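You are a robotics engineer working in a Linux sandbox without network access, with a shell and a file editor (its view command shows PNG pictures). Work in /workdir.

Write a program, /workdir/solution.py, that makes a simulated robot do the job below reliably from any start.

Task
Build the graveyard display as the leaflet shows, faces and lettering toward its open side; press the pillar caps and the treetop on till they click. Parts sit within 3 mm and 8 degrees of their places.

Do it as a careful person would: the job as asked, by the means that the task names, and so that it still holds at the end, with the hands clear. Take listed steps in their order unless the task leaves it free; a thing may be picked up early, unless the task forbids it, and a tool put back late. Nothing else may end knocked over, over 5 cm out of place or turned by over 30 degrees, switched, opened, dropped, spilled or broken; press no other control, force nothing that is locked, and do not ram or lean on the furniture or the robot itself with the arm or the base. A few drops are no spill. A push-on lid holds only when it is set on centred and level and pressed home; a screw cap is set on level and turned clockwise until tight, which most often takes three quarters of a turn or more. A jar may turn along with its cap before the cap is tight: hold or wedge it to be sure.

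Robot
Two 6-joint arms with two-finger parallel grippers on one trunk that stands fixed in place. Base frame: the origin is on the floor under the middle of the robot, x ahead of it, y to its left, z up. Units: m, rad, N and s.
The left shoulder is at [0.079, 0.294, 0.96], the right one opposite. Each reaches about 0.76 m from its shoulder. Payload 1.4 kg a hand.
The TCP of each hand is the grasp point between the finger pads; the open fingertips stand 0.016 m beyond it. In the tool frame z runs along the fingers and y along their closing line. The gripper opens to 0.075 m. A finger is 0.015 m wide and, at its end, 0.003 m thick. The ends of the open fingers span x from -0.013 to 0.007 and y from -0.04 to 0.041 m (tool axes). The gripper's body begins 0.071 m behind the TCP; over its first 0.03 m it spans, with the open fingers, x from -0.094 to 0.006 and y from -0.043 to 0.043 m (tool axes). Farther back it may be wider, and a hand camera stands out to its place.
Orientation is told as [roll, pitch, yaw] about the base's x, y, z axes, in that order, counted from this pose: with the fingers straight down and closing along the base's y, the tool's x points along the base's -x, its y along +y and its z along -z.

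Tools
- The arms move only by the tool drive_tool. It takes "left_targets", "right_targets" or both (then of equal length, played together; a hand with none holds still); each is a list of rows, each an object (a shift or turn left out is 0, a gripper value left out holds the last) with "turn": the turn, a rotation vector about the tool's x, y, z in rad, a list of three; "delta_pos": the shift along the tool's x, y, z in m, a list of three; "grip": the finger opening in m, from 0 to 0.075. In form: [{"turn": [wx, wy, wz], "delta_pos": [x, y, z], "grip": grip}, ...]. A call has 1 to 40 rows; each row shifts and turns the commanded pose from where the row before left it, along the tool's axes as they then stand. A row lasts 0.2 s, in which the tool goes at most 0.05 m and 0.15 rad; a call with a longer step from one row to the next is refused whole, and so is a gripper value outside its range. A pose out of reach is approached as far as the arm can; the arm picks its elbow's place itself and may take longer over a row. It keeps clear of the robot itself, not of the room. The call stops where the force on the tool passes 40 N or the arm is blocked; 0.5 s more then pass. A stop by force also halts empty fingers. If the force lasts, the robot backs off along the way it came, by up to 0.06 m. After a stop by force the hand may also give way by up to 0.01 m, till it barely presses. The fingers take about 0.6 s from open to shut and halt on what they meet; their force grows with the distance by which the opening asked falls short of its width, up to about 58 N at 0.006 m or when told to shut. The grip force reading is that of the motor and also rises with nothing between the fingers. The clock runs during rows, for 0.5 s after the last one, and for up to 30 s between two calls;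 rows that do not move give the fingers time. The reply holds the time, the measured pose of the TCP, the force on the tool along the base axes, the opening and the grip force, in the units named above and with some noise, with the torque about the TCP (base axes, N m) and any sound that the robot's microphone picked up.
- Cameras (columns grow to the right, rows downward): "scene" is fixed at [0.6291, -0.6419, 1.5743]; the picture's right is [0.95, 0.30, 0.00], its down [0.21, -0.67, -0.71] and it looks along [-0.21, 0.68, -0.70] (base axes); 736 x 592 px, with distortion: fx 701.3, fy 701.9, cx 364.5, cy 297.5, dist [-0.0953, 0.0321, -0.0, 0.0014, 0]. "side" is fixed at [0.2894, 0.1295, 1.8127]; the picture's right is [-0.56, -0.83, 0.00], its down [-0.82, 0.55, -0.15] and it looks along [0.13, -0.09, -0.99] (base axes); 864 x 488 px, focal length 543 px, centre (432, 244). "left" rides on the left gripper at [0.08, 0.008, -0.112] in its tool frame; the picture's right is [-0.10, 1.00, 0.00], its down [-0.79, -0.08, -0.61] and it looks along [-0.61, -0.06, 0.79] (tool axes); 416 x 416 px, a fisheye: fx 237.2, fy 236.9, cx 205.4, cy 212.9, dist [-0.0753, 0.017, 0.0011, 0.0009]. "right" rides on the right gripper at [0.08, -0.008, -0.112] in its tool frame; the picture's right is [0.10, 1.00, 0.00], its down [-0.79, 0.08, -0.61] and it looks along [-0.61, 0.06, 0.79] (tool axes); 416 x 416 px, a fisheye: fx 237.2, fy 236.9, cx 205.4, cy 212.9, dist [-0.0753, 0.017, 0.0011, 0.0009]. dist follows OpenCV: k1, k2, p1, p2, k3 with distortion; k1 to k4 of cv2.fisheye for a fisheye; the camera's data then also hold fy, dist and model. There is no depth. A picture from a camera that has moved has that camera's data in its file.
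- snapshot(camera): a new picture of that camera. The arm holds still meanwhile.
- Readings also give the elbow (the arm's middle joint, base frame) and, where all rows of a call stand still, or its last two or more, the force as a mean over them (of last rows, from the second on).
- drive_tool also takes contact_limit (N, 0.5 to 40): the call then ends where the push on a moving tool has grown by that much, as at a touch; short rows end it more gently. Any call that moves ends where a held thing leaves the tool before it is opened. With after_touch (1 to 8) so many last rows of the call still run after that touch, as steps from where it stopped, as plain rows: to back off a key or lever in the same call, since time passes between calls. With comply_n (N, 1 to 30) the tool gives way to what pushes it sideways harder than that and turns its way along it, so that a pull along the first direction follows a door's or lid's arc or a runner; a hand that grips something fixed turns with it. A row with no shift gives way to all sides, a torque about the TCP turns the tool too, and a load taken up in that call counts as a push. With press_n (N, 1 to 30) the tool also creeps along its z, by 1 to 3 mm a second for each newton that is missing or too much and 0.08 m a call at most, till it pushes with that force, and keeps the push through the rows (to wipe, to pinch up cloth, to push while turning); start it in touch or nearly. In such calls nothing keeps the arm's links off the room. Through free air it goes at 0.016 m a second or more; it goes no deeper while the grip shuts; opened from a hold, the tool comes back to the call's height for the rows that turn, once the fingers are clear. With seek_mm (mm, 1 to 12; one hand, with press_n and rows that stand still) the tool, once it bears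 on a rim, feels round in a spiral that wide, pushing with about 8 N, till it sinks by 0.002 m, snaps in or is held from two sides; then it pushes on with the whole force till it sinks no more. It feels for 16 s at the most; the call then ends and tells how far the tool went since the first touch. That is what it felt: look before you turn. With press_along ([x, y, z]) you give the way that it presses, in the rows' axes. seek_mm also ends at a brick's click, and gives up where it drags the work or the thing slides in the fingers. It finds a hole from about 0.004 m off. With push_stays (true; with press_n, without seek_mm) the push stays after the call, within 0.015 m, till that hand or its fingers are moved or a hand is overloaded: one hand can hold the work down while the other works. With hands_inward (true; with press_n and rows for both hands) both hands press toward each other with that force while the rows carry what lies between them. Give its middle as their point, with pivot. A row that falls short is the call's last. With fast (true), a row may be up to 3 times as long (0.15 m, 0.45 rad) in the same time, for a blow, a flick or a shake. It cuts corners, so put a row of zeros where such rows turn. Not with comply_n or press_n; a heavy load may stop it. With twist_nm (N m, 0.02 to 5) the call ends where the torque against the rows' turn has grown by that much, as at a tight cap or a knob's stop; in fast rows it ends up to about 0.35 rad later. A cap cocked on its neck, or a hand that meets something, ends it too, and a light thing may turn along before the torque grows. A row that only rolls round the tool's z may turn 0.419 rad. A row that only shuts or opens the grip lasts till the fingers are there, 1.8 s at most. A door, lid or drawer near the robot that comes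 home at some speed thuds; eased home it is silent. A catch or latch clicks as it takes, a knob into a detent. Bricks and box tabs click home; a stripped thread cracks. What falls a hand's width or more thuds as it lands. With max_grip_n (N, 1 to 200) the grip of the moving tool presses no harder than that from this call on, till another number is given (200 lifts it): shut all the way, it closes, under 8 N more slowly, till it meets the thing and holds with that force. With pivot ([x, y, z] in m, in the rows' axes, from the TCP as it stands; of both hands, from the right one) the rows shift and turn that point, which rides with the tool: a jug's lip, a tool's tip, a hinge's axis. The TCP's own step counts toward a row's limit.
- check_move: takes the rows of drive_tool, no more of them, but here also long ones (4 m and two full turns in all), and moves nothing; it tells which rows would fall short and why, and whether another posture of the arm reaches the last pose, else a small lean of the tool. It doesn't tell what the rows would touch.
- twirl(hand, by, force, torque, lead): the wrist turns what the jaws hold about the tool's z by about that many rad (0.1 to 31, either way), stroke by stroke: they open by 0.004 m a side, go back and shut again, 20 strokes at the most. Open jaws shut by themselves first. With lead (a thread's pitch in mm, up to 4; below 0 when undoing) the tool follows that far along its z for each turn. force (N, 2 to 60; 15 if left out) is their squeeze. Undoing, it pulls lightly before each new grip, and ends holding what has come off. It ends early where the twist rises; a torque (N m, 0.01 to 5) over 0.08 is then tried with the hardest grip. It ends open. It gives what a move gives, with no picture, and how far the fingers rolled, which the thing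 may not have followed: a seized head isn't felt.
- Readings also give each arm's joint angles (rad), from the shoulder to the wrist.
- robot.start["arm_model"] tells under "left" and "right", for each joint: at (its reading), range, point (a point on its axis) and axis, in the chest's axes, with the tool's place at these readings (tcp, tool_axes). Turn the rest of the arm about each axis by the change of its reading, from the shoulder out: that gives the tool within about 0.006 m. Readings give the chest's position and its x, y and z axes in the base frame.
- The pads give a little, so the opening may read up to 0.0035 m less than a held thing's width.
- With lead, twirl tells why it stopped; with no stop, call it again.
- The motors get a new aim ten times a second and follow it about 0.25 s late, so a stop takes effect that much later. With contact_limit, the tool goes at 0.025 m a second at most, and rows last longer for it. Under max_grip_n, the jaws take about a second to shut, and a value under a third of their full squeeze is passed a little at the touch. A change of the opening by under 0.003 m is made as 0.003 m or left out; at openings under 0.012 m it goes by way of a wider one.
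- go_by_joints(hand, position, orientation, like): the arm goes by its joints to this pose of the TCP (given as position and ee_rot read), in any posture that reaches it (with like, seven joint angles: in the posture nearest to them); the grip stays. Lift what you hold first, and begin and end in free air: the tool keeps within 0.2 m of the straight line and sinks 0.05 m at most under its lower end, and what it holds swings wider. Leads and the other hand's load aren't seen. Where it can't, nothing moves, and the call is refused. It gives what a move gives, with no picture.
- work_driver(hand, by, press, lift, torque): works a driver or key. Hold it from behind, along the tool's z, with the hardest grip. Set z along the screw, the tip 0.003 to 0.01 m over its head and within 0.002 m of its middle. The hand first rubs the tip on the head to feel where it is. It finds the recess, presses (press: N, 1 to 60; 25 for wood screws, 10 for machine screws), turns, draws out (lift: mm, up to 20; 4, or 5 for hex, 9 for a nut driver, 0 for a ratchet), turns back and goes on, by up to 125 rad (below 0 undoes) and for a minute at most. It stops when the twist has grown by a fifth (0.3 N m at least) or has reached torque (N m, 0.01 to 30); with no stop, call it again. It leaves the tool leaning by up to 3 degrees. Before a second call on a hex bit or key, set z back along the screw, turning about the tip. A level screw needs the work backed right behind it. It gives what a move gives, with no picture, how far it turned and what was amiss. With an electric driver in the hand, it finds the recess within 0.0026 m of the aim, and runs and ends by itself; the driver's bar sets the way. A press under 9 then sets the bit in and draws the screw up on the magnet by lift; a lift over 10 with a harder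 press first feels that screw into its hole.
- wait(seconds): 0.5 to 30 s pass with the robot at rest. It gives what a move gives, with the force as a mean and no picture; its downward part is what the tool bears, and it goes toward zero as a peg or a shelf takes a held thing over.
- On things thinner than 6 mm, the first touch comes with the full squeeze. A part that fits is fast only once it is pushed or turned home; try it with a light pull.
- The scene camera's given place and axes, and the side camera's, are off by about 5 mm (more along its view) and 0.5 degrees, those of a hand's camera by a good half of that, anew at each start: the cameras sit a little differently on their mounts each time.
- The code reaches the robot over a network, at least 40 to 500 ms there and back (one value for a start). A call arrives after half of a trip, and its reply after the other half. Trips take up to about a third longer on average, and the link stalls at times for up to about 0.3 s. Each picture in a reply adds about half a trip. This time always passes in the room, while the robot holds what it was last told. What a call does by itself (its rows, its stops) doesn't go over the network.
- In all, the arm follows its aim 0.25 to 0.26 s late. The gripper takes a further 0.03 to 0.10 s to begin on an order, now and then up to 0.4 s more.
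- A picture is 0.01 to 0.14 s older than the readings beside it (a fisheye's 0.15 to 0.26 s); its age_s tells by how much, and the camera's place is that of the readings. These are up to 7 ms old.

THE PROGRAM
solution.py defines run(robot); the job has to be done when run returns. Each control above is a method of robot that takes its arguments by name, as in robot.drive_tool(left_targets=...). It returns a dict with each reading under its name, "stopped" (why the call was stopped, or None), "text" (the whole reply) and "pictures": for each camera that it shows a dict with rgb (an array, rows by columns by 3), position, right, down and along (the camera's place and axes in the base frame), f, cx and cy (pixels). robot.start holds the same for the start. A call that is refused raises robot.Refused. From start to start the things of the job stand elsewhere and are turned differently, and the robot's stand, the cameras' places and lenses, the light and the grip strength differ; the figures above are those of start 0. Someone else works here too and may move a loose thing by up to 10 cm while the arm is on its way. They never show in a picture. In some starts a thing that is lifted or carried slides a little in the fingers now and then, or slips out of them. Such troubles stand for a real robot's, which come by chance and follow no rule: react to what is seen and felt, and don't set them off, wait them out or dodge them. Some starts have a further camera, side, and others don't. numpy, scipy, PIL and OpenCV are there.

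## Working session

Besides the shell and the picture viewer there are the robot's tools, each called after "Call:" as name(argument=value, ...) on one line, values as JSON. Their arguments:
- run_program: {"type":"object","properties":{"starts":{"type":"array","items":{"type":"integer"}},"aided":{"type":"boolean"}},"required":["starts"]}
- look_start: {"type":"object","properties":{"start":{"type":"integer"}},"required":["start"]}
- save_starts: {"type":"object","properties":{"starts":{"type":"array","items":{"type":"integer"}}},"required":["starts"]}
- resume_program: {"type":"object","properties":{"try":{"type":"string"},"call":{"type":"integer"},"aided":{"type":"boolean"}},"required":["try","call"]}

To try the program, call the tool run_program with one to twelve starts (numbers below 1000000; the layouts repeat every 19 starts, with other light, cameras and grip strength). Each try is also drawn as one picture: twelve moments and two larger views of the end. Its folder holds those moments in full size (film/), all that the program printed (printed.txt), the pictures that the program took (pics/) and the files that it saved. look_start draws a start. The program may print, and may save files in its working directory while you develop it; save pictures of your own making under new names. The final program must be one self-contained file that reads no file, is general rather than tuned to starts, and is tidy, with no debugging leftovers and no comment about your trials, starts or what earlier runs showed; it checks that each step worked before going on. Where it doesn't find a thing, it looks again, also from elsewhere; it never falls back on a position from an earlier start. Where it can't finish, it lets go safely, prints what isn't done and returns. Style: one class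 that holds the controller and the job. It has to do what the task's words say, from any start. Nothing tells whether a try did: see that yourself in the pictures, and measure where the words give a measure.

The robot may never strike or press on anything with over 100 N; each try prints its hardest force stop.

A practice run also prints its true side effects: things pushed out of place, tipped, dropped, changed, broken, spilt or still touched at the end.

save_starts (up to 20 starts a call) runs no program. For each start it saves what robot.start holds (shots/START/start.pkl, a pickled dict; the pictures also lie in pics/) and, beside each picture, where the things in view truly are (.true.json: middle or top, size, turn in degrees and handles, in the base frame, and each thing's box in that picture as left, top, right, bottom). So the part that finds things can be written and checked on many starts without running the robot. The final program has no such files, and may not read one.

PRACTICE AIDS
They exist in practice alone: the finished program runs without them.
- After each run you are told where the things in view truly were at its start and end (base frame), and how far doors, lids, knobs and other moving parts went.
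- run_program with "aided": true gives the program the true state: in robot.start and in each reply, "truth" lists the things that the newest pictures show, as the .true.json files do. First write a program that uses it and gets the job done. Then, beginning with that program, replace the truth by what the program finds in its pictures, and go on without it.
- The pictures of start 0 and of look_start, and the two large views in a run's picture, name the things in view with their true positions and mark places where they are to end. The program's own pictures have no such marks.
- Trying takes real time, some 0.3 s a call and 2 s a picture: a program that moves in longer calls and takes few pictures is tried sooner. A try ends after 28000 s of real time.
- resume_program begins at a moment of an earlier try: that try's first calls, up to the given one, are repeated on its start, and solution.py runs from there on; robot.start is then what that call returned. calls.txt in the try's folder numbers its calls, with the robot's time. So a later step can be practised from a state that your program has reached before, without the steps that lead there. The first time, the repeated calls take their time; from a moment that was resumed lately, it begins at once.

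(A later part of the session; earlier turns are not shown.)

```bash
cd /workdir && cat src/e_core.py
```

```text
# ---------------------------------------------------------------- the controller and the job

class Builder:
    """Builds the graveyard display. One filter estimates the arms' flaws and the places of all things."""

    def __init__(self, robot):
        self.robot = robot
        self.covariance = np.zeros((0, 0))
        self.frames = []
        self.seated = {}
        self.reserved = []
        self.mirages = []
        self.clicks = self.drags = 0
        self.busy = None
        self.surveyed = self.doubtful = False
        self.audited = set()
        self.chance = np.random.default_rng(0)
        self.arms = [self.add_arm("left", 1), self.add_arm("right", -1)]
        self.things = [self.add_thing(KINDS[name]) for name in ("rack", "stand", "leaflet", "plinth")]
        self.rack, self.stand, self.leaflet, self.plinth = self.things
        self.parts = [self.add_thing(seat.kind) for seat in SEATS]
        self.things += self.parts
        self.read(robot.start)

    # ------------------------------------------------------------ estimation

    def add_state(self, covariance):
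        first = len(self.covariance)
        self.covariance = block_diag(self.covariance, covariance)
        return slice(first, len(self.covariance))

    def add_frame(self, parent, place, spreads):
        frame = Record(slot=self.add_state(np.diag(np.square(spreads))), parent=parent, place=place)
        self.frames.append(frame)
        return frame

    def add_arm(self, name, side):
        start = self.robot.start
        angles = np.array(start[name + "_joint angles"])[JOINT_READINGS]
        arm = Record(slot=self.add_state(np.diag(FLAW_SPREADS ** 2)), name=name, side=side, flaws=FLAW_MEANS.copy(),
                     angles=angles, way=np.zeros(6), bias=np.zeros(3), held=None, pinch=None, parked=False,
                     lags=LAG_MEANS.copy(), doubt=np.diag(np.r_[np.zeros(6), LAG_SPREADS] ** 2), surprise=0,
                     lens=make_lens(start["pictures"][name]), table=None)
        self.rebase(arm, angles, 3)
        arm.root = self.add_frame(None, nudged(arm_root(side), np.array([0, 0, 0, 0, -0.011, 0])),
                                  [1 * MM, 1 * MM, 3 * MM, 0.007, 0.007, 0.001])
        arm.camera = self.add_frame(arm, CAMERA_MOUNTS[side], [3.5 * MM, 3.5 * MM, 4.5 * MM, 0.005, 0.005, 0.005])
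        return arm

    def add_thing(self, kind):
        thing = self.add_frame(None, np.eye(4), np.zeros(6))
        thing.kind, thing.shape, thing.lost, thing.faced, thing.fast = kind, kind.shape, True, False, False
        thing.failures, thing.setbacks, thing.searches, thing.signs = 0, 0, 0, np.zeros(len(FACE_SPINS))
        return thing

    def locate(self, frame):
        """The pose of a frame (of an arm: its tool) in the room, and how it depends on the filter's state."""
        if frame is None:
            return np.eye(4), np.zeros((6, len(self.covariance)))
        if hasattr(frame, "angles"):
            table = flaw_table(frame.side, frame.angles, frame.way)
            joints = arm_frames(frame.side, frame.angles + table @ frame.flaws)
            parent, local, own = frame.root, joints[6], arm_jacobian(frame.side, joints) @ table
        else:
            parent, local, own = frame.parent, frame.place, np.eye(6)
        base, jacobian = self.locate(parent)
        place = base @ local
        jacobian = lever(place[:3, 3] - base[:3, 3]) @ jacobian
        jacobian[:, frame.slot] = both(base[:3, :3]) @ own
        return place, jacobian

    def where(self, frame):
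        return self.locate(frame)[0]

    def relate(self, origin, frame):
        """Like locate, but as seen from another frame."""
        base, base_jacobian = self.locate(origin)
        place, jacobian = self.locate(frame)
        return (inverse(base) @ place,
                both(base[:3, :3].T) @ (jacobian - lever(place[:3, 3] - base[:3, 3]) @ base_jacobian))

    def attach(self, thing, parent):
        thing.place, jacobian = self.relate(parent, thing)
        thing.parent = parent
        self.covariance[thing.slot] = jacobian @ self.covariance
        self.covariance[:, thing.slot] = self.covariance @ jacobian.T

    def loosen(self, thing, spreads, about=None):
        """Allow that a thing has moved by so much (mm and degrees), turning about a point in its parent's frame."""
        back = lever(np.zeros(3) if about is None else thing.place[:3, 3] - about)
        spreads = np.multiply(spreads, UNITS) * (RACK_PLAY if thing.parent is self.rack else 1)
        self.covariance[thing.slot, thing.slot] += back @ np.diag(spreads ** 2) @ back.T

    def reset(self, thing, parent, place, spreads, about=None):
        thing.parent, thing.place, thing.lost = parent, place, False
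        self.covariance[thing.slot] = self.covariance[:, thing.slot] = 0
        self.loosen(thing, spreads, about)

    def fuse(self, sightings):
        """Take in sightings: each gives evidence on the pose of a frame as seen from its origin."""
        information = block_diag(*[s.information for s in sightings])
        total = np.zeros(len(self.covariance))
        for _ in range(3):
            relations = [self.relate(s.origin, s.frame) for s in sightings]
            jacobian = np.vstack([r[1] for r in relations])
            pull = np.concatenate([s.pull + s.information @ difference(s.place, r[0])
                                   for s, r in zip(sightings, relations)])
            shared = self.covariance @ jacobian.T
            gain = shared @ np.linalg.inv(np.eye(len(pull)) + information @ jacobian @ shared)
            step = gain @ (pull + information @ jacobian @ total) - total
            total += step
            for arm in self.arms:
                arm.flaws += step[arm.slot]
            for frame in self.frames:
                frame.place = nudged(frame.place, step[frame.slot])
            if np.abs(step).max() < 0.003:
                break
        self.covariance -= gain @ information @ shared.T
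        self.covariance = (self.covariance + self.covariance.T) / 2

    # ------------------------------------------------------------ readings and motion

    def read(self, reply):
        self.clicks += "snap" in reply.get("text", "")
        for arm in self.arms:
            name = arm.name + "_"
            angles = np.array(reply[name + "joint angles"])[JOINT_READINGS]
            arm.position = np.array(reply[name + "position"]) - arm_root(arm.side)[:3, 3]
            frames = arm_frames(arm.side, angles)
            slope = arm_jacobian(arm.side, frames)[:3]
            angles = angles + slope.T @ np.linalg.solve(slope @ slope.T + 0.01 * np.eye(3),
                                                        arm.position - arm.bias - frames[6, :3, 3])
            change = angles - arm.angles
            if np.abs(change).max() > 0.003 or norm(slope @ change) > 0.4 * MM:
                arm.way = np.clip(arm.way + change / JOINT_PLAY * (np.abs(change) > 0.001), -1, 1)
                arm.angles = angles
                self.wander(arm, np.exp(-norm(change) / 0.6))
            arm.gap = reply[name + "finger_gap"]
            arm.squeeze = reply[name + "grip_force"]
            arm.force = np.array(reply.get(name + "mean force") or reply[name + "ft_force"])

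    def wander(self, arm, kept):
        own = slice(arm.slot.start, arm.slot.start + 6)
        arm.flaws[:6] *= kept
        self.covariance[own] *= kept
        self.covariance[:, own] *= kept
        self.covariance[own, own] += np.diag((1 - kept * kept) * FLAW_SPREADS[:6] ** 2)

    def readings_for(self, arm, tool):
        """The joint readings at which the tool truly has this pose, coming from where it is."""
        q = solve_arm(arm.side, inverse(arm.root.place) @ tool)[0]
        way = np.clip(arm.way + (q - self.posture(arm)) / 0.002, -1, 1)
        return q - flaw_table(arm.side, q - arm.flaws[6:12], way) @ arm.flaws

    @staticmethod
    def rebase(arm, command, doubt):
        """Take it that the robot holds this command, give or take so many times its usual noise."""
        arm.command, arm.aim = command, arm_frames(arm.side, command)[6]
        back = lever(-arm.aim[:3, 3])
        arm.doubt[:6] = arm.doubt[:, :6] = 0
        arm.doubt[:6, :6] = doubt ** 2 * back @ AIM_NOISE @ back.T

    def send(self, arm, commands, grip=None, **options):
        """Drive through commanded joint angles, one row each, setting the fingers halfway. Rows count to four decimals only."""
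        rows, aim = [], arm.aim
        for q in commands:
            step = inverse(aim) @ arm_frames(arm.side, q)[6]
            shift, spin = step[:3, 3].round(4), turn_vector(step[:3, :3]).round(4)
            rows.append({"delta_pos": shift.tolist(), "turn": spin.tolist()})
            aim = aim @ pose(shift, turn(spin))
        if grip is not None:
            rows[len(rows) // 2]["grip"] = float(grip)
        reply = self.robot.drive_tool(**{arm.name + "_targets": rows}, **options)
        arm.command, arm.aim = commands[-1], aim
        self.read(reply)
        self.note("reply", reply)
        reply["cut short"] = bool(reply["stopped"]) or "out of reach" in reply["text"]
        if reply["cut short"]:
            self.rebase(arm, arm.angles + arm.way * JOINT_LAG * (not reply["stopped"]), 12)
        if arm.held and "left the tool" in reply["text"]:
            self.drop(arm)
        return reply

    def drop(self, arm):
        thing, arm.held = arm.held, None
        self.attach(thing, None)
        self.lose(thing)
        raise RuntimeError(f"the {thing.kind.name} has slipped out of the fingers")

    def follow(self, arm, path, rest=0, free=True, **options):
        """Move along joint readings, one row each, leading each joint by its friction."""
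        commands, way, reached = [], np.zeros(6), [arm.angles]
        for i, q in enumerate(path):
            ahead = path[min(i + 2, len(path) - 1)] - reached[-1]
            way = np.where(np.abs(ahead) > 0.0015, np.sign(ahead), way)
            reached.append(np.where(way * (q - reached[-1]) > 0, q, reached[-1]))
            commands.append(q + lag_table(arm.side, q, way) @ arm.lags)
        commands = self.paced(arm, commands) + commands[-1:] * rest
        for first in range(0, len(commands), 40):
            if self.send(arm, commands[first:first + 40], **options)["cut short"]:
                return
        if free and len(path) + rest > 3:
            self.learn_lags(arm, way, way * (reached[-1] - reached[-8:][0]) > 0.004)

    def learn_lags(self, arm, way, sliding):
        """From where a free move ends, correct the joints' lags and the pose that the robot is taken to aim at."""
        frames = arm_frames(arm.side, arm.angles)
        slope, table = arm_jacobian(arm.side, frames), lag_table(arm.side, arm.angles, way)
        effect = np.hstack([-lever(frames[6, :3, 3]), slope @ table])
        error = difference(arm.aim, frames[6]) - slope @ table @ arm.lags
        noise = slope @ np.diag((np.where(sliding, 0.15, 0.7) * JOINT_LAG + 0.001) ** 2) @ slope.T + AIM_NOISE
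        surprise = error @ np.linalg.solve(effect @ arm.doubt @ effect.T + noise, error)
        if min(surprise, arm.surprise) > 40:
            self.rebase(arm, arm.command, 12)
        spread = effect @ arm.doubt @ effect.T + noise
        gain = arm.doubt @ effect.T @ np.linalg.inv(spread) * min(1.0, 12 / (error @ np.linalg.solve(spread, error)))
        step = gain @ error
        self.note("lag", error, surprise, arm)
        arm.aim, arm.lags = pose(step[:3], turn(step[3:6])) @ arm.aim, arm.lags + step[6:]
        arm.command, arm.surprise = solve_arm(arm.side, arm.aim)[0], surprise
        arm.doubt -= gain @ effect @ arm.doubt
        arm.doubt[:6, :6] += 0.002 * AIM_NOISE

    @staticmethod
    def paced(arm, commands):
        """The commands, with others put in where a step is too long for a row."""
        out = [arm.command]
        for q in commands:
            start = out[-1]
            for count in range(1, 99):
                between = np.linspace(start, q, count + 1)
                poses = [arm_frames(arm.side, b)[6] for b in between]
                steps = np.array([difference(a, b) for a, b in zip(poses, poses[1:])])
                if np.linalg.norm(steps[:, :3], axis=1).max() < 0.045 and np.linalg.norm(steps[:, 3:], axis=1).max() < 0.14:
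                    break
            out += list(between[1:])
        return out[1:]

    def glide(self, arm, tool, rows=4, rest=0, **options):
        """Move the tool to a pose in a straight line, easing in."""
        start = self.where(arm)
        step = difference(tool, start)
        shares = np.sin(np.linspace(0, np.pi / 2, rows + 1)[1:])
        self.follow(arm, [self.readings_for(arm, nudged(start, k * step)) for k in shares], rest, **options)

    def land(self, arm, tool, point, lift, rest=1):
        """Come down on a pose from a little off it, turning about a point on the way.

        Every joint then moves enough, to the very end, for its friction to act alike each time."""
        goal = solve_arm(arm.side, inverse(arm.root.place) @ tool)[0]
        axes = joint_axes(arm.side, arm.root.place @ arm_frames(arm.side, goal))[3:]
        ways = np.array([[shifted(turned_about(tool, point, share * 1.8 * DEG * np.dot(signs, axes)), share * lift)
                          for signs in product((-1, 1), repeat=3)] for share in (1, 1 / 3)])
        postures, strain = self.strain(arm, ways)
        late = 3 * (postures[1] - goal)
        moving = np.minimum(np.minimum(np.abs(late), (postures[0] - goal) * np.sign(late)) / JOINT_LAG, 3)
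        if self.where(arm)[2, 3] < tool[2, 3] + 3 * MM:
            self.glide(arm, shifted(self.where(arm), 0.7 * lift), 2, free=False)
        self.glide(arm, ways[0, np.argmax(moving.min(1) + moving[:, 1:4].min(1) - 0.3 * np.minimum(strain[0], 50))], 3, free=False)
        self.glide(arm, tool, 8, rest, free=False)

    def press(self, arm, angles, force, point):
        """Command what makes the joints' springs push with this force at a point of the tool."""
        frames = arm.root.place @ arm_frames(arm.side, self.posture(arm))
        torques = (lever(point - frames[6, :3, 3]) @ arm_jacobian(arm.side, frames))[:3].T @ force
        goal = angles + torques / JOINT_STIFFNESS
        return self.send(arm, self.paced(arm, np.linspace(arm.command, goal, 4)[1:]) + [goal] * 2)

    def set_grip(self, arm, gap, **options):
        return self.send(arm, [arm.command], grip=gap, **options)

    # ------------------------------------------------------------ seeing

    def snapshot(self, arm):
        picture = self.robot.snapshot(camera=arm.name)["pictures"][arm.name]
        tool = inverse(arm_root(arm.side)) @ given_pose(picture) @ inverse(CAMERA_MOUNTS[arm.side])
        arm.angles, arm.bias = solve_arm(arm.side, tool)[0], arm.position - tool[:3, 3]
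        view = self.blank_view(arm, self.where(arm.camera), arm.gap + 1.2 * MM * bool(arm.held))
        view.image = picture["rgb"].astype(np.float32)
        if arm.table is None:
            arm.table = table_tone(view.image, view.usable)
        view.table, view.traits = arm.table, traits_of(view.image, arm.table)
        view.bare = likeness(view.traits, 0).astype(np.float32)
        return view

    @staticmethod
    def blank_view(arm, camera, gap):
        lens, tool = arm.lens, inverse(arm.camera.place)
        palm = draw(lens, [Record(shape=PALM, place=tool)], (0, 0, lens.width, lens.height), False)[1][0]
        return Record(arm=arm, lens=lens, pose=camera, hand=Record(shape=hand_shape(arm.side, gap), place=tool, prior=None),
                      usable=lens.usable & (cv2.dilate((palm > 0).astype(np.uint8), np.ones((15, 15))) == 0))

    def scene(self, view, without=()):
        """The hand and all known bodies, in the camera's frame."""
        bodies = [(thing.shape, self.where(thing)) for thing in self.things if not thing.lost and thing not in without]
        bodies += [(BEAM, np.eye(4))] + ([(OPEN_TABLE, np.eye(4))] if self.rack.lost else [(BENCH, self.where(self.rack))])
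        return [view.hand] + [Record(shape=shape, place=inverse(view.pose) @ place) for shape, place in bodies]

    def study_hand(self, view):
        """Find how the camera sits on the hand from the fingers in its picture."""
        arm, place = view.arm, view.hand.place
        hand = Record(shape=view.hand.shape, place=place, prior=(place, np.diag(np.array([0.004] * 3 + [0.005] * 3) ** -2)),
                      roughness=lambda _: np.diag(np.array([0.5 * MM] * 3 + [0.003] * 3) ** 2))
        match(view, [hand], (40, 150, 390, 370), [5, 5, 4, 3, 2, 2, 1, 1, 0, 0, 0])
        self.fuse([sighting(arm.camera, arm, **vars(hand.evidence))])
        view.hand.place = inverse(arm.camera.place)

    def fit(self, view, thing):
        """Fit one thing's model to a view, starting from what the filter expects."""
        arm, lens = view.arm, view.lens
        expected, jacobian = self.relate(arm.camera, thing)
        spread = jacobian @ self.covariance @ jacobian.T + np.diag(np.array([0.3 * MM] * 3 + [0.003] * 3) ** 2)
        values, vectors = np.linalg.eigh(spread)
        steps, place = (vectors * np.sqrt(values)).T, expected
        doubt = max(np.abs(to_pixels(lens, apply(nudged(place, step), thing.shape.frame))
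                           - to_pixels(lens, apply(place, thing.shape.frame))).mean() for step in steps)
        if doubt > 3.5:
            steps = steps @ (both(view.pose[:3, :3]) @ lever(place[:3, :3] @ thing.shape.middle)).T
            place = inverse(view.pose) @ climb([view], thing.kind.dots, (view.pose @ place)[None], steps, self.chance, 90)[0]
            doubt = 2 + 0.05 * doubt
        box = pixel_box(lens, apply(place, thing.shape.frame), 8 + 4 * doubt)
        if box is None:
            return None
        own, scenery = list(thing.shape.solids), []
        for other in self.things:
            if other.parent is thing and not other.lost:
                own += moved(other.shape.solids, other.place)
            elif other is not thing and not other.lost:
                seen = inverse(view.pose) @ self.where(other)
                if pixel_box(lens, apply(seen, other.shape.frame), 0, box):
                    scenery += moved(other.shape.solids, seen)
        body = Record(shape=model(own), place=place, prior=(expected, np.linalg.inv(2 * spread)),
                      roughness=lambda place: model_spread(thing, place))
        bodies = [body, view.hand] + ([Record(shape=model(scenery), place=np.eye(4), prior=None)] if scenery else [])
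        copy = match(view, bodies, box, [level for level in (6, 4, 4, 3, 2, 2, 1.5) if level < 2.5 * doubt] + [1, 0.5, 0, 0])
        mine = (copy.spread.get(1, 0) > 0.3) & view.usable[box[1]:box[3], box[0]:box[2]]
        if mine.sum() < 30:
            return None
        found = sighting(arm.camera, thing, **vars(body.evidence))
        gain, covered, _ = support([view], thing.kind.dots, (view.pose @ body.place)[None])[:, 0]
        step = difference(body.place, expected)
        found.copy, found.backing = copy, 1.0 if thing is arm.held else gain / (covered + 1)
        found.misfit = float(np.mean(np.log1p(copy.misfit[mine] / 6)))
        found.surprise = float(np.sqrt(step @ np.linalg.solve(spread, step)))
        return found

    def track(self, view, thing, slack, about=None):
        """Update a thing's pose from a view, allowing for a move by the slack if need be. Tells whether it is there."""
        view.pose = self.where(view.arm.camera)
        expect(view, self.scene(view, [thing] if thing in self.parts and thing.parent is None else self.parts + [thing]))
        found = self.fit(view, thing)
        amiss = found and (found.misfit > 0.8 or found.surprise > 4.5 or found.backing < -0.1)
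        if amiss or found and thing in self.parts and found.backing < 0.25 * thing.kind.vivid:
            first, known = found, self.covariance.copy()
            self.loosen(thing, slack, about)
            found = self.fit(view, thing)
            if not amiss and not (found and found.backing > first.backing + 0.15):
                found, self.covariance = first, known
        self.note("track", view, thing, found)
        if found and found.misfit < 0.9 and found.backing > -0.1:
            self.fuse([found])
            view.pose = self.where(view.arm.camera)
            return True
        return False

    def in_sight(self, view, thing):
        """How many pixels of a thing the view should show, as last expected."""
        return 0 if thing.lost else support([view], thing.kind.dots, self.where(thing)[None])[1, 0]

    def in_plain_sight(self, view, thing):
        """Whether the view should show a fair part of a thing, not hidden by other parts."""
        expect(view, self.scene(view, [thing]))
        shown = self.in_sight(view, thing)
        expect(view, self.scene(view, self.parts))
        return shown > max(150, 0.6 * self.in_sight(view, thing))

    def screened(self, view, thing):
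        """Whether other things hide most of what the hand leaves to be seen of a thing."""
        expect(view, [view.hand])
        unhindered = self.in_sight(view, thing)
        expect(view, self.scene(view, [thing]))
        return self.in_sight(view, thing) < 0.4 * unhindered

    def notice_gaps(self, view):
        """Count loose parts as lost, and the display as in doubt, if the view shows the bare ground in their places."""
        expect(view, self.scene(view, self.parts))
        for thing in self.parts:
            if not thing.lost and not thing.fast and thing.parent not in self.arms:
                gain, covered, _ = support([view], thing.kind.dots, self.where(thing)[None])[:, 0]
                if gain < -0.62 * covered - 15 and self.in_plain_sight(view, thing):
                    self.note("gap", thing, gain, covered)
                    if thing in self.seated.values():
                        self.doubtful = True
                    else:
                        self.lose(thing)

    def lose(self, thing):
        thing.lost, thing.faced, thing.fast, thing.searches, thing.signs = True, False, False, 0, np.zeros(len(FACE_SPINS))
        self.unseat(thing)

    def unseat(self, thing):
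        self.seated = {name: other for name, other in self.seated.items() if other is not thing}

    def note(self, *what):
        pass
```

```bash
cd /workdir && cat src/f_find.py
```

```text
    # ------------------------------------------------------------ finding things

    def survey(self):
        """Find the bench and everything on it, and learn the arms' flaws on the way."""
        for arm in self.arms:
            self.park(arm)
        views, need = [], None
        for arm in self.arms:
            views.append(self.overview(arm))
            self.find_leaflet(views)
            cells = self.ground(0.02)
            need = np.ones(len(cells))[:, None] * np.ones(len(SIDES)) if need is None else need
            views += islice(self.views_of(cells, need, [arm]), 7)
            self.find_leaflet(views)
            self.park(arm)
        for thing, share in self.discover(views, False):
            if thing.parent is None and share < 0.6:
                self.lose(thing)
        if any(thing.lost for thing in self.parts):
            self.discover(views, True)
        self.surveyed = True

    def overview(self, arm):
        """A view from high up in which the plinth and the bench are recognised."""
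        for number, (bearing, tilt) in enumerate(((-40, 25), (-25, 35), (-55, 25), (-35, 10))):
            place = arm_root(arm.side)[:3, 3] + rot_z(arm.side * bearing * DEG) @ (0.32, 0, 0.02)
            self.travel(arm, pose(place, hand_turn(arm.side * (bearing + 15) * DEG, tilt * DEG)), WIDE, 3)
            view = self.snapshot(arm)
            if number == 0:
                self.study_hand(view)
            if self.watch_plinth(view) and (not self.rack.lost or self.find_bench(view)):
                return self.observe(view, False)
        raise RuntimeError("the plinth and the bench are not in sight")

    def watch_plinth(self, view):
        """Track the plinth in a view or, if that is from high enough, look for it anew. Tells whether the view shows it."""
        height = view.pose[2, 3] - TABLE
        if not self.plinth.lost:
            expect(view, self.scene(view, self.parts + [self.plinth]))
            if self.in_sight(view, self.plinth) < 1500 or height < LOW_VIEW:
                return False
            self.loosen(self.plinth, (0.1, 0.1, 0, 0, 0, 0.05))
            if self.track(view, self.plinth, (5, 5, 0, 0, 0, 3)):
                return True
        if height < HIGH_VIEW:
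            return False
        dots, self.plinth.lost = self.plinth.kind.dots, True
        expect(view, self.scene(view, self.parts))
        grid = np.array([pose((x, y, TABLE)) for x in np.arange(0.24, 0.84, 0.03) for y in np.arange(-0.45, 0.5, 0.03)])
        starts = best_of([view], dots, grid, 1) @ FACE_SPINS[:18:6]
        place = best_of([view], dots, climb([view], dots, starts, sliding(25, 15), self.chance, 30), 1)
        place = best_of([view], dots, climb([view], dots, place @ FACE_SPINS[::18], tumbling(4, 2), self.chance, 40), 1)[0]
        gain, covered, _ = support([view], dots, place[None])[:, 0]
        if gain < 0.35 * covered or covered < 2500:
            return False
        self.reset(self.plinth, None, pose((*place[:2, 3], TABLE), rot_z(yaw_of(place))), (25, 25, 0, 0, 0, 4))
        self.plinth.lost = not self.track(view, self.plinth, (5, 5, 0, 0, 0, 3))
        return not self.plinth.lost

    def find_bench(self, view):
        """Find the table with its rack and stand, on which the plinth lies."""
        expect(view, self.scene(view))
        view.explained[:] = 0.5
        middle = self.where(self.plinth)[:3, 3]
        grid = np.array([pose(middle, rot_z(yaw * DEG)) @ pose((-x, -y, 0)) for yaw in range(-170, 0, 10)
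                         for x in np.arange(0, 0.45, 0.03) for y in np.arange(-0.16, 0.06, 0.03)])
        places = climb([view], LANDMARKS, best_of([view], LANDMARKS, grid, 6), sliding(15, 4), self.chance, 24)
        place = best_of([view], LANDMARKS, places, 1)
        gain, covered, _ = support([view], LANDMARKS, place)[:, 0]
        self.note("bench", place[0, :3, 3] * 1e3, yaw_of(place[0]) / DEG, gain, covered)
        if gain < 0.1 * covered:
            return False
        self.reset(self.rack, None, place[0], (5, 5, 0, 0, 0, 1.5))
        self.reset(self.stand, None, place[0] @ STAND_ON_BENCH, (6, 6, 0, 0, 0, 2))
        return True

    def find_leaflet(self, views):
        self.recall(views, [self.leaflet])
        starts = self.where(self.rack) @ np.array([pose((x, 0.095, 0)) for x in (0.14, 0.22)])
        places = climb(views, LEAFLET_FOOT, starts, sliding(20, 2), self.chance, 20, 10)
        self.reset(self.leaflet, None, best_of(views, LEAFLET_FOOT, places, 1)[0], (3, 3, 0, 0, 0, 1))

    def recall(self, views, without=()):
        """Bring earlier views up to date with what is known now."""
        for view in views:
            view.pose = self.where(self.rack) @ view.from_rack
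            expect(view, self.scene(view, without))

    def observe(self, view, with_plinth=True):
        """Learn from a view what it tells of the known things."""
        if with_plinth:
            self.watch_plinth(view)
        for holder in (self.rack, self.stand):
            self.adopt([view], self.seat_guesses([slot for slot in SLOTS if getattr(self, slot.base) is holder]))
            expect(view, self.scene(view, self.parts + [holder]))
            if self.in_sight(view, holder) > 1000:
                self.track(view, holder, (0, 0, 0, 0, 0, 0))
        self.notice_gaps(view)
        view.from_rack = self.relate(self.rack, view.arm.camera)[0]
        return view

    def ground(self, spacing):
        """A grid of points just above the table, the plinth, the rack and the stand."""
        grid = np.stack(np.meshgrid(np.arange(-0.122, 0.56, spacing), np.arange(-0.245, 0.245, spacing), [0], indexing="ij"), -1)
        points = apply(self.where(self.rack), grid.reshape(-1, 3))
        for holder in (self.plinth, self.rack, self.stand):
            body, local = holder.shape.solids[0].corners, apply(inverse(self.where(holder)), points)
            points[np.all(np.abs(local[:, :2]) < body.max(0)[:2], 1) & (not holder.lost), 2] = TABLE + body[:, 2].max()
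        return points + Z * GROUND_RISE

    def views_of(self, points, need, arms, near=0.22):
        """Yield views, each from where a camera sees most of the points from the sides that are still needed."""
        while True:
            options = [self.vantage(arm, points, need, near) for arm in arms]
            best = max(options, key=lambda option: option.worth * (1 if option.arm.parked else 1.3))
            if best.worth <= 0:
                return
            arm = best.arm
            need *= (1 - 0.85 * best.sights) * (1 - 0.4 * best.sights.max(1, keepdims=True))
            self.park(self.other(arm))
            self.travel(arm, best.tool, None if arm.held else WIDE, 3)
            yield self.observe(self.snapshot(arm))

    def vantage(self, arm, points, need, near):
        """The best of many random poses for an arm's camera."""
        count, chance = 1500, self.chance
        aims = points[chance.choice(len(points), count, p=need.sum(1) / need.sum())]
        bearings = np.arctan2(*(aims - arm.root.place[:3, 3]).T[1::-1]) + chance.normal(0, 0.9, count)
        angles = np.c_[bearings, -chance.uniform(-0.3, 0.9, count), chance.normal(0, 0.25, count)]
        tools = np.tile(np.eye(4), (count, 1, 1))
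        tools[:, :3, :3] = Rotation.from_euler("ZYX", angles).as_matrix() @ DOWNWARD
        rays = np.c_[chance.uniform(-0.5, 0.5, count), chance.uniform(-0.6, -0.1, count), np.ones(count)]
        rays *= (near * chance.uniform(0.7, 1.4, count) / np.linalg.norm(rays, axis=1))[:, None]
        tools[:, :3, 3] = aims - np.einsum("nij,nj->ni", tools[:, :3, :3], apply(arm.camera.place, rays))
        postures, strain = self.strain(arm, tools)
        lowest = TABLE + (0.095 if any(thing.lost for thing in self.things) else 0.04) + 0.05 * bool(arm.held)
        kept = np.flatnonzero((strain < 1.2) & (tools[:, 2, 3] > lowest))[:150]
        if len(kept):
            kept = kept[self.room_for(arm, postures[kept], WIDE, self.obstacles([arm.held]), False, horizon=0.03) > 0.022]
        if not len(kept):
            return Record(arm=arm, worth=0)
        blank, heights = self.blank_view(arm, np.eye(4), WIDE), self.heights([arm.held])
        blank.nearness = np.where(blank.usable, draw(arm.lens, [blank.hand], (0, 0, arm.lens.width, arm.lens.height), False)[0][0], 1e3).ravel()
        best = Record(arm=arm, worth=0)
        for tool in tools[kept]:
            camera = tool @ arm.camera.place
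            _, distances, clear = glimpse(blank, apply(inverse(camera), points).T)
            ways = (camera[:3, 3] - points) / distances[:, None]
            marks = points[:, None] + ways[:, None] * np.minimum(SIGHT_STEPS, distances[:, None])[..., None]
            clear &= np.all(heights[height_cells(marks)] < marks[..., 2], 1)
            sights = np.maximum(ways @ SIDES.T, 0) ** 3 * (clear * np.minimum(near / distances, 1) ** 2)[:, None]
            if np.sum(sights * need) > best.worth:
                best = Record(arm=arm, worth=np.sum(sights * need), tool=tool, sights=sights)
        return best

    def heights(self, without):
        """A map of how high the known things stand."""
        heights = np.zeros((HEIGHT_CELLS, HEIGHT_CELLS))
        for thing in self.things:
            if not thing.lost and thing not in without:
                points = apply(self.where(thing), thing.kind.points)
                np.maximum.at(heights, height_cells(points), points[:, 2])
        return heights

    def odd_sites(self, views, thorough):
        """Points of the ground over which the views show something that is not known: the middles of such spots, or all."""
        ground, totals = self.ground(0.003), 0
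        points = np.vstack([ground, ground + Z * 0.025]) if thorough else ground
        for view in views:
            panels = [Record(shape=thing.kind.bulk, place=inverse(view.pose) @ self.where(thing))
                      for thing in self.parts if thing.kind.name == "fence" and not thing.lost]
            barred = maximum_filter(draw(view.lens, panels, (0, 0, view.lens.width, view.lens.height), False)[1][0], 5).ravel()
            pixels, distances, clear = glimpse(view, apply(inverse(view.pose), points).T)
            vague = (barred[pixels] > 0) | (view.explained[pixels] == 0.75)
            weights = clear / np.maximum(distances, 0.2) ** 3
            totals = totals + weights * np.where(vague, [[0], [0.15]], [1 - view.explained[pixels], np.ones(len(points))])
        odd = (totals[0] > (0.6 if thorough else 0.8) * (totals[1] + 3)).reshape(1 + thorough, GROUND_COLUMNS, -1).any(0)
        odd = blurred(odd.astype(np.float32), 2.0)
        if not thorough:
            return thinned(ground[((odd == maximum_filter(odd, 5)) & (odd > 0.45)).ravel()], 0.008) - Z * GROUND_RISE
        ground, odd = ground.reshape(*odd.shape, 3)[::2, ::2].reshape(-1, 3), maximum_filter(odd, 5)[::2, ::2].ravel()
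        return ground[[k for k in np.argsort(-odd)[:250] if odd[k] > 0.4]] - Z * GROUND_RISE

    def missing(self, kind):
        return [thing for thing in self.parts if thing.kind is kind and thing.lost]

    def seat_guesses(self, seats):
        """Guesses that lost parts stand in those of the seats that are free."""
        guesses = []
        for seat in seats:
            base, kind = getattr(self, seat.base), seat.kind
            if self.missing(kind) and not base.lost and not self.occupant(seat) and all(name in self.seated for name in seat.on):
                spins = FACE_SPINS[::3] if kind.name in ("doll", "treetop") else FACE_SPINS[:1]
                guesses += [Record(kind=kind, place=self.seat_pose(seat) @ spin, weight=1.15, base=base,
                                   spreads=(0.4, 0.4, 1, 1.5, 1.5, 8 if len(spins) > 1 else 1)) for spin in spins]
        return guesses

    def occupant(self, seat):
        """The part that stands in or just over a seat, if any."""
        middle = apply(self.where(getattr(self, seat.base)), seat.place[:3, 3])
        for thing in self.parts:
            place = self.where(thing)
            if (thing.kind is seat.kind and not thing.lost and thing.parent not in self.arms
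                    and norm((place[:3, 3] - middle) * [1, 1, 0.4]) < 0.008 and lean_of(place) < 30 * DEG):
                return thing
        return None

    def site_guesses(self, views, kind, sites, ups):
        """Guesses that a part of this kind rests at one of the sites with one of these sides up (None for any)."""
        guesses, wanted = [], 4 + 3 * len(self.missing(kind))
        holders = self.obstacles([thing for thing in self.parts if thing not in self.seated.values()])
        for up in ups:
            upright = up is kind.rests[0]
            if up is None:
                turns = Rotation.random(150, random_state=self.chance).as_matrix()
            else:
                turns = [rot_z(yaw * DEG) @ turn(least_turn(up, Z)) for yaw in np.arange(0, 360 / (kind.turns if upright else 1), 22.5)]
            places = np.array([pose(site) for site in sites])[:, None] @ np.array([resting(kind.shape, r, 0, 0, 0) for r in turns])
            gains, covered, _ = support(views, kind.dots, places.reshape(-1, 4, 4)).reshape(3, len(sites), -1)
            scores = np.maximum(gains, 0) ** 2 / (covered + 1)
            chosen = [k for k in np.argsort(-scores.max(1))[:wanted] if scores[k].max() > 0]
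            if chosen:
                size = max(4, 0.2 * kind.shape.radius / MM)
                starts = places[chosen, scores[chosen].argmax(1)]
                ends = (climb(views, kind.dots, starts, tumbling(size, 14), self.chance, 40, 14) if up is None
                        else climb(views, kind.dots, starts, sliding(size, 12), self.chance))
                spreads = (3, 3, 3, 10, 10, 10) if up is None else (2, 2, 0.1, 0.1, 0.1, 6) if upright else (2, 2, 1, 6, 6, 6)
                ends = ends[clearance(carried(ends, kind.shape.middle[None]), np.zeros(1), holders) > -2 * MM]
                guesses += [Record(kind=kind, place=place, weight=0.7 if up is None else 1 if up is kind.usual else 0.8, base=None,
                                   spreads=spreads) for place in ends]
        return guesses

    def discover(self, views, thorough, any_way=False):
        """Give the lost parts the poses that account best for what the known scene leaves unexplained.

        A quick search thinks only of parts that rest as they usually do."""
        self.recall(views)
        self.adopt(views, self.seat_guesses(SLOTS))
        sites, guesses = self.odd_sites(views, thorough), self.seat_guesses(SEATS)
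        for kind in KINDS.values():
            if self.missing(kind) and len(sites):
                guesses += self.site_guesses(views, kind, sites, kind.rests + [None] * any_way if thorough else [kind.usual])
        return self.adopt(views, guesses)

    def adopt(self, views, guesses):
        """Accept the guesses that hold up, the best first. Gives the parts found, and how plainly each shows."""
        accepted = []
        for guess in guesses:
            guess.rated, guess.score = -1, np.inf
        while guesses:
            guess = guesses.pop(int(np.argmax([guess.score for guess in guesses])))
            kind, middle = guess.kind, apply(guess.place, guess.kind.shape.middle)
            if not self.missing(kind) or sum(other is kind and norm(middle - point) < 0.008 for other, point in self.mirages) > 1:
                continue
            if guess.rated < len(accepted):
                tables = [support([view], kind.dots, JITTERS @ guess.place) for view in views]
                guess.totals = sum(table[:, table[0].argmax()] for table in tables)
                guess.rated, guess.score = len(accepted), guess.weight * guess.totals[0]
                gain, covered, alike = guess.totals
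                needed = kind.vivid * max(120, 0.2 * covered) if guess.base in (None, self.plinth) else 150 - min(covered, 130)
                guesses += [guess] * bool(gain > needed and alike > 0.45 * covered)
                continue
            if guess.base is None:
                guess.place = best_turned(views, kind, guess.place, self.chance)
            thing = min(self.missing(kind), key=lambda thing: norm(self.where(thing)[:3, 3] - middle))
            self.reset(thing, guess.base, inverse(self.where(guess.base)) @ guess.place, guess.spreads)
            thing.faced = not kind.face
            self.note("found", thing, guess.totals)
            accepted.append((thing, guess.totals[0] / guess.totals[1] / kind.vivid))
            for view in views:
                expect(view, [Record(shape=kind.shape, place=inverse(view.pose) @ guess.place)], False)
                self.read_face(view, thing)
        return accepted

    def search(self, thing):
        """Look for a lost thing: first near where it was, then all over the bench."""
        thing.searches += 1
        cells = self.ground(0.02)
        distances = np.linalg.norm(cells[:, :2] - self.where(thing)[:2, 3], axis=1)
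        need = np.exp(-0.5 * (distances / (0.06 * thing.searches ** 1.5)) ** 2)[:, None] * np.ones(len(SIDES)) + 1e-4
        views = []
        for view in islice(self.views_of(cells, need, self.arms), 1 + 2 * thing.searches):
            views.append(view)
            if not thing.lost:
                break
        if not self.plinth.lost:
            self.discover(views, True, thing.searches > 1)

    def read_face(self, view, thing):
        """Gather what a view tells of where a thing's face is."""
        if not thing.faced:
            thing.signs += np.max([face_evidence(view, thing.kind, shifted(self.where(thing), Z * rise) @ FACE_SPINS)
                                   for rise in (-2 * MM, 0, 2 * MM)], 0)

    def inspect(self, thing):
        """Look at a thing from several sides, turning its model's face to where it most likely is, until that is plain."""
        middle = apply(self.where(thing), thing.shape.middle)
        options = np.arange(0, len(FACE_SPINS), 1 if thing.kind.name == "ghost" else len(FACE_SPINS) // 2)
        need = 0.4 + np.maximum(-SIDES @ self.where(thing)[:3, 1], 0)[None]
        for view in islice(self.views_of((middle + Z * 0.02)[None], need, self.arms, 0.17), 4):
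            if self.screened(view, thing):
                continue
            self.find_again(view, thing, (6, 6, 0.3, 0.5, 0.5, 10))
            expect(view, self.scene(view))
            self.read_face(view, thing)
            best = options[blurred(np.tile(thing.signs, 3)[None], 1.0)[0, len(FACE_SPINS) + options].argmax()]
            thing.place, thing.signs = thing.place @ FACE_SPINS[best], np.roll(thing.signs, -best)
            rivals = thing.signs[options[np.abs(wrap(options, len(FACE_SPINS))) > 9]]
            self.note("signs", thing.kind.name, best * 5, thing.signs[0], rivals.max())
            if thing.signs[0] > rivals.max() + 0.35 and (len(options) == 2 or thing.signs[0] > 0.3):
                self.loosen(thing, (0.3, 0.3, 0, 0, 0, 6))
                thing.faced = self.track(view, thing, (2, 2, 0.3, 0.5, 0.5, 10))
                self.note("faced", thing.kind.name, yaw_of(self.where(thing)) / DEG)
                return

    def find_again(self, view, thing, slack):
        """Track a thing that the view must show, unless something is in the way."""
        if thing.lost or not (self.screened(view, thing) or self.track(view, thing, slack)):
            self.mirages.append((thing.kind, apply(self.where(thing), thing.shape.middle)))
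            self.lose(thing)
            raise RuntimeError(f"the {thing.kind.name} is not where it was")
```

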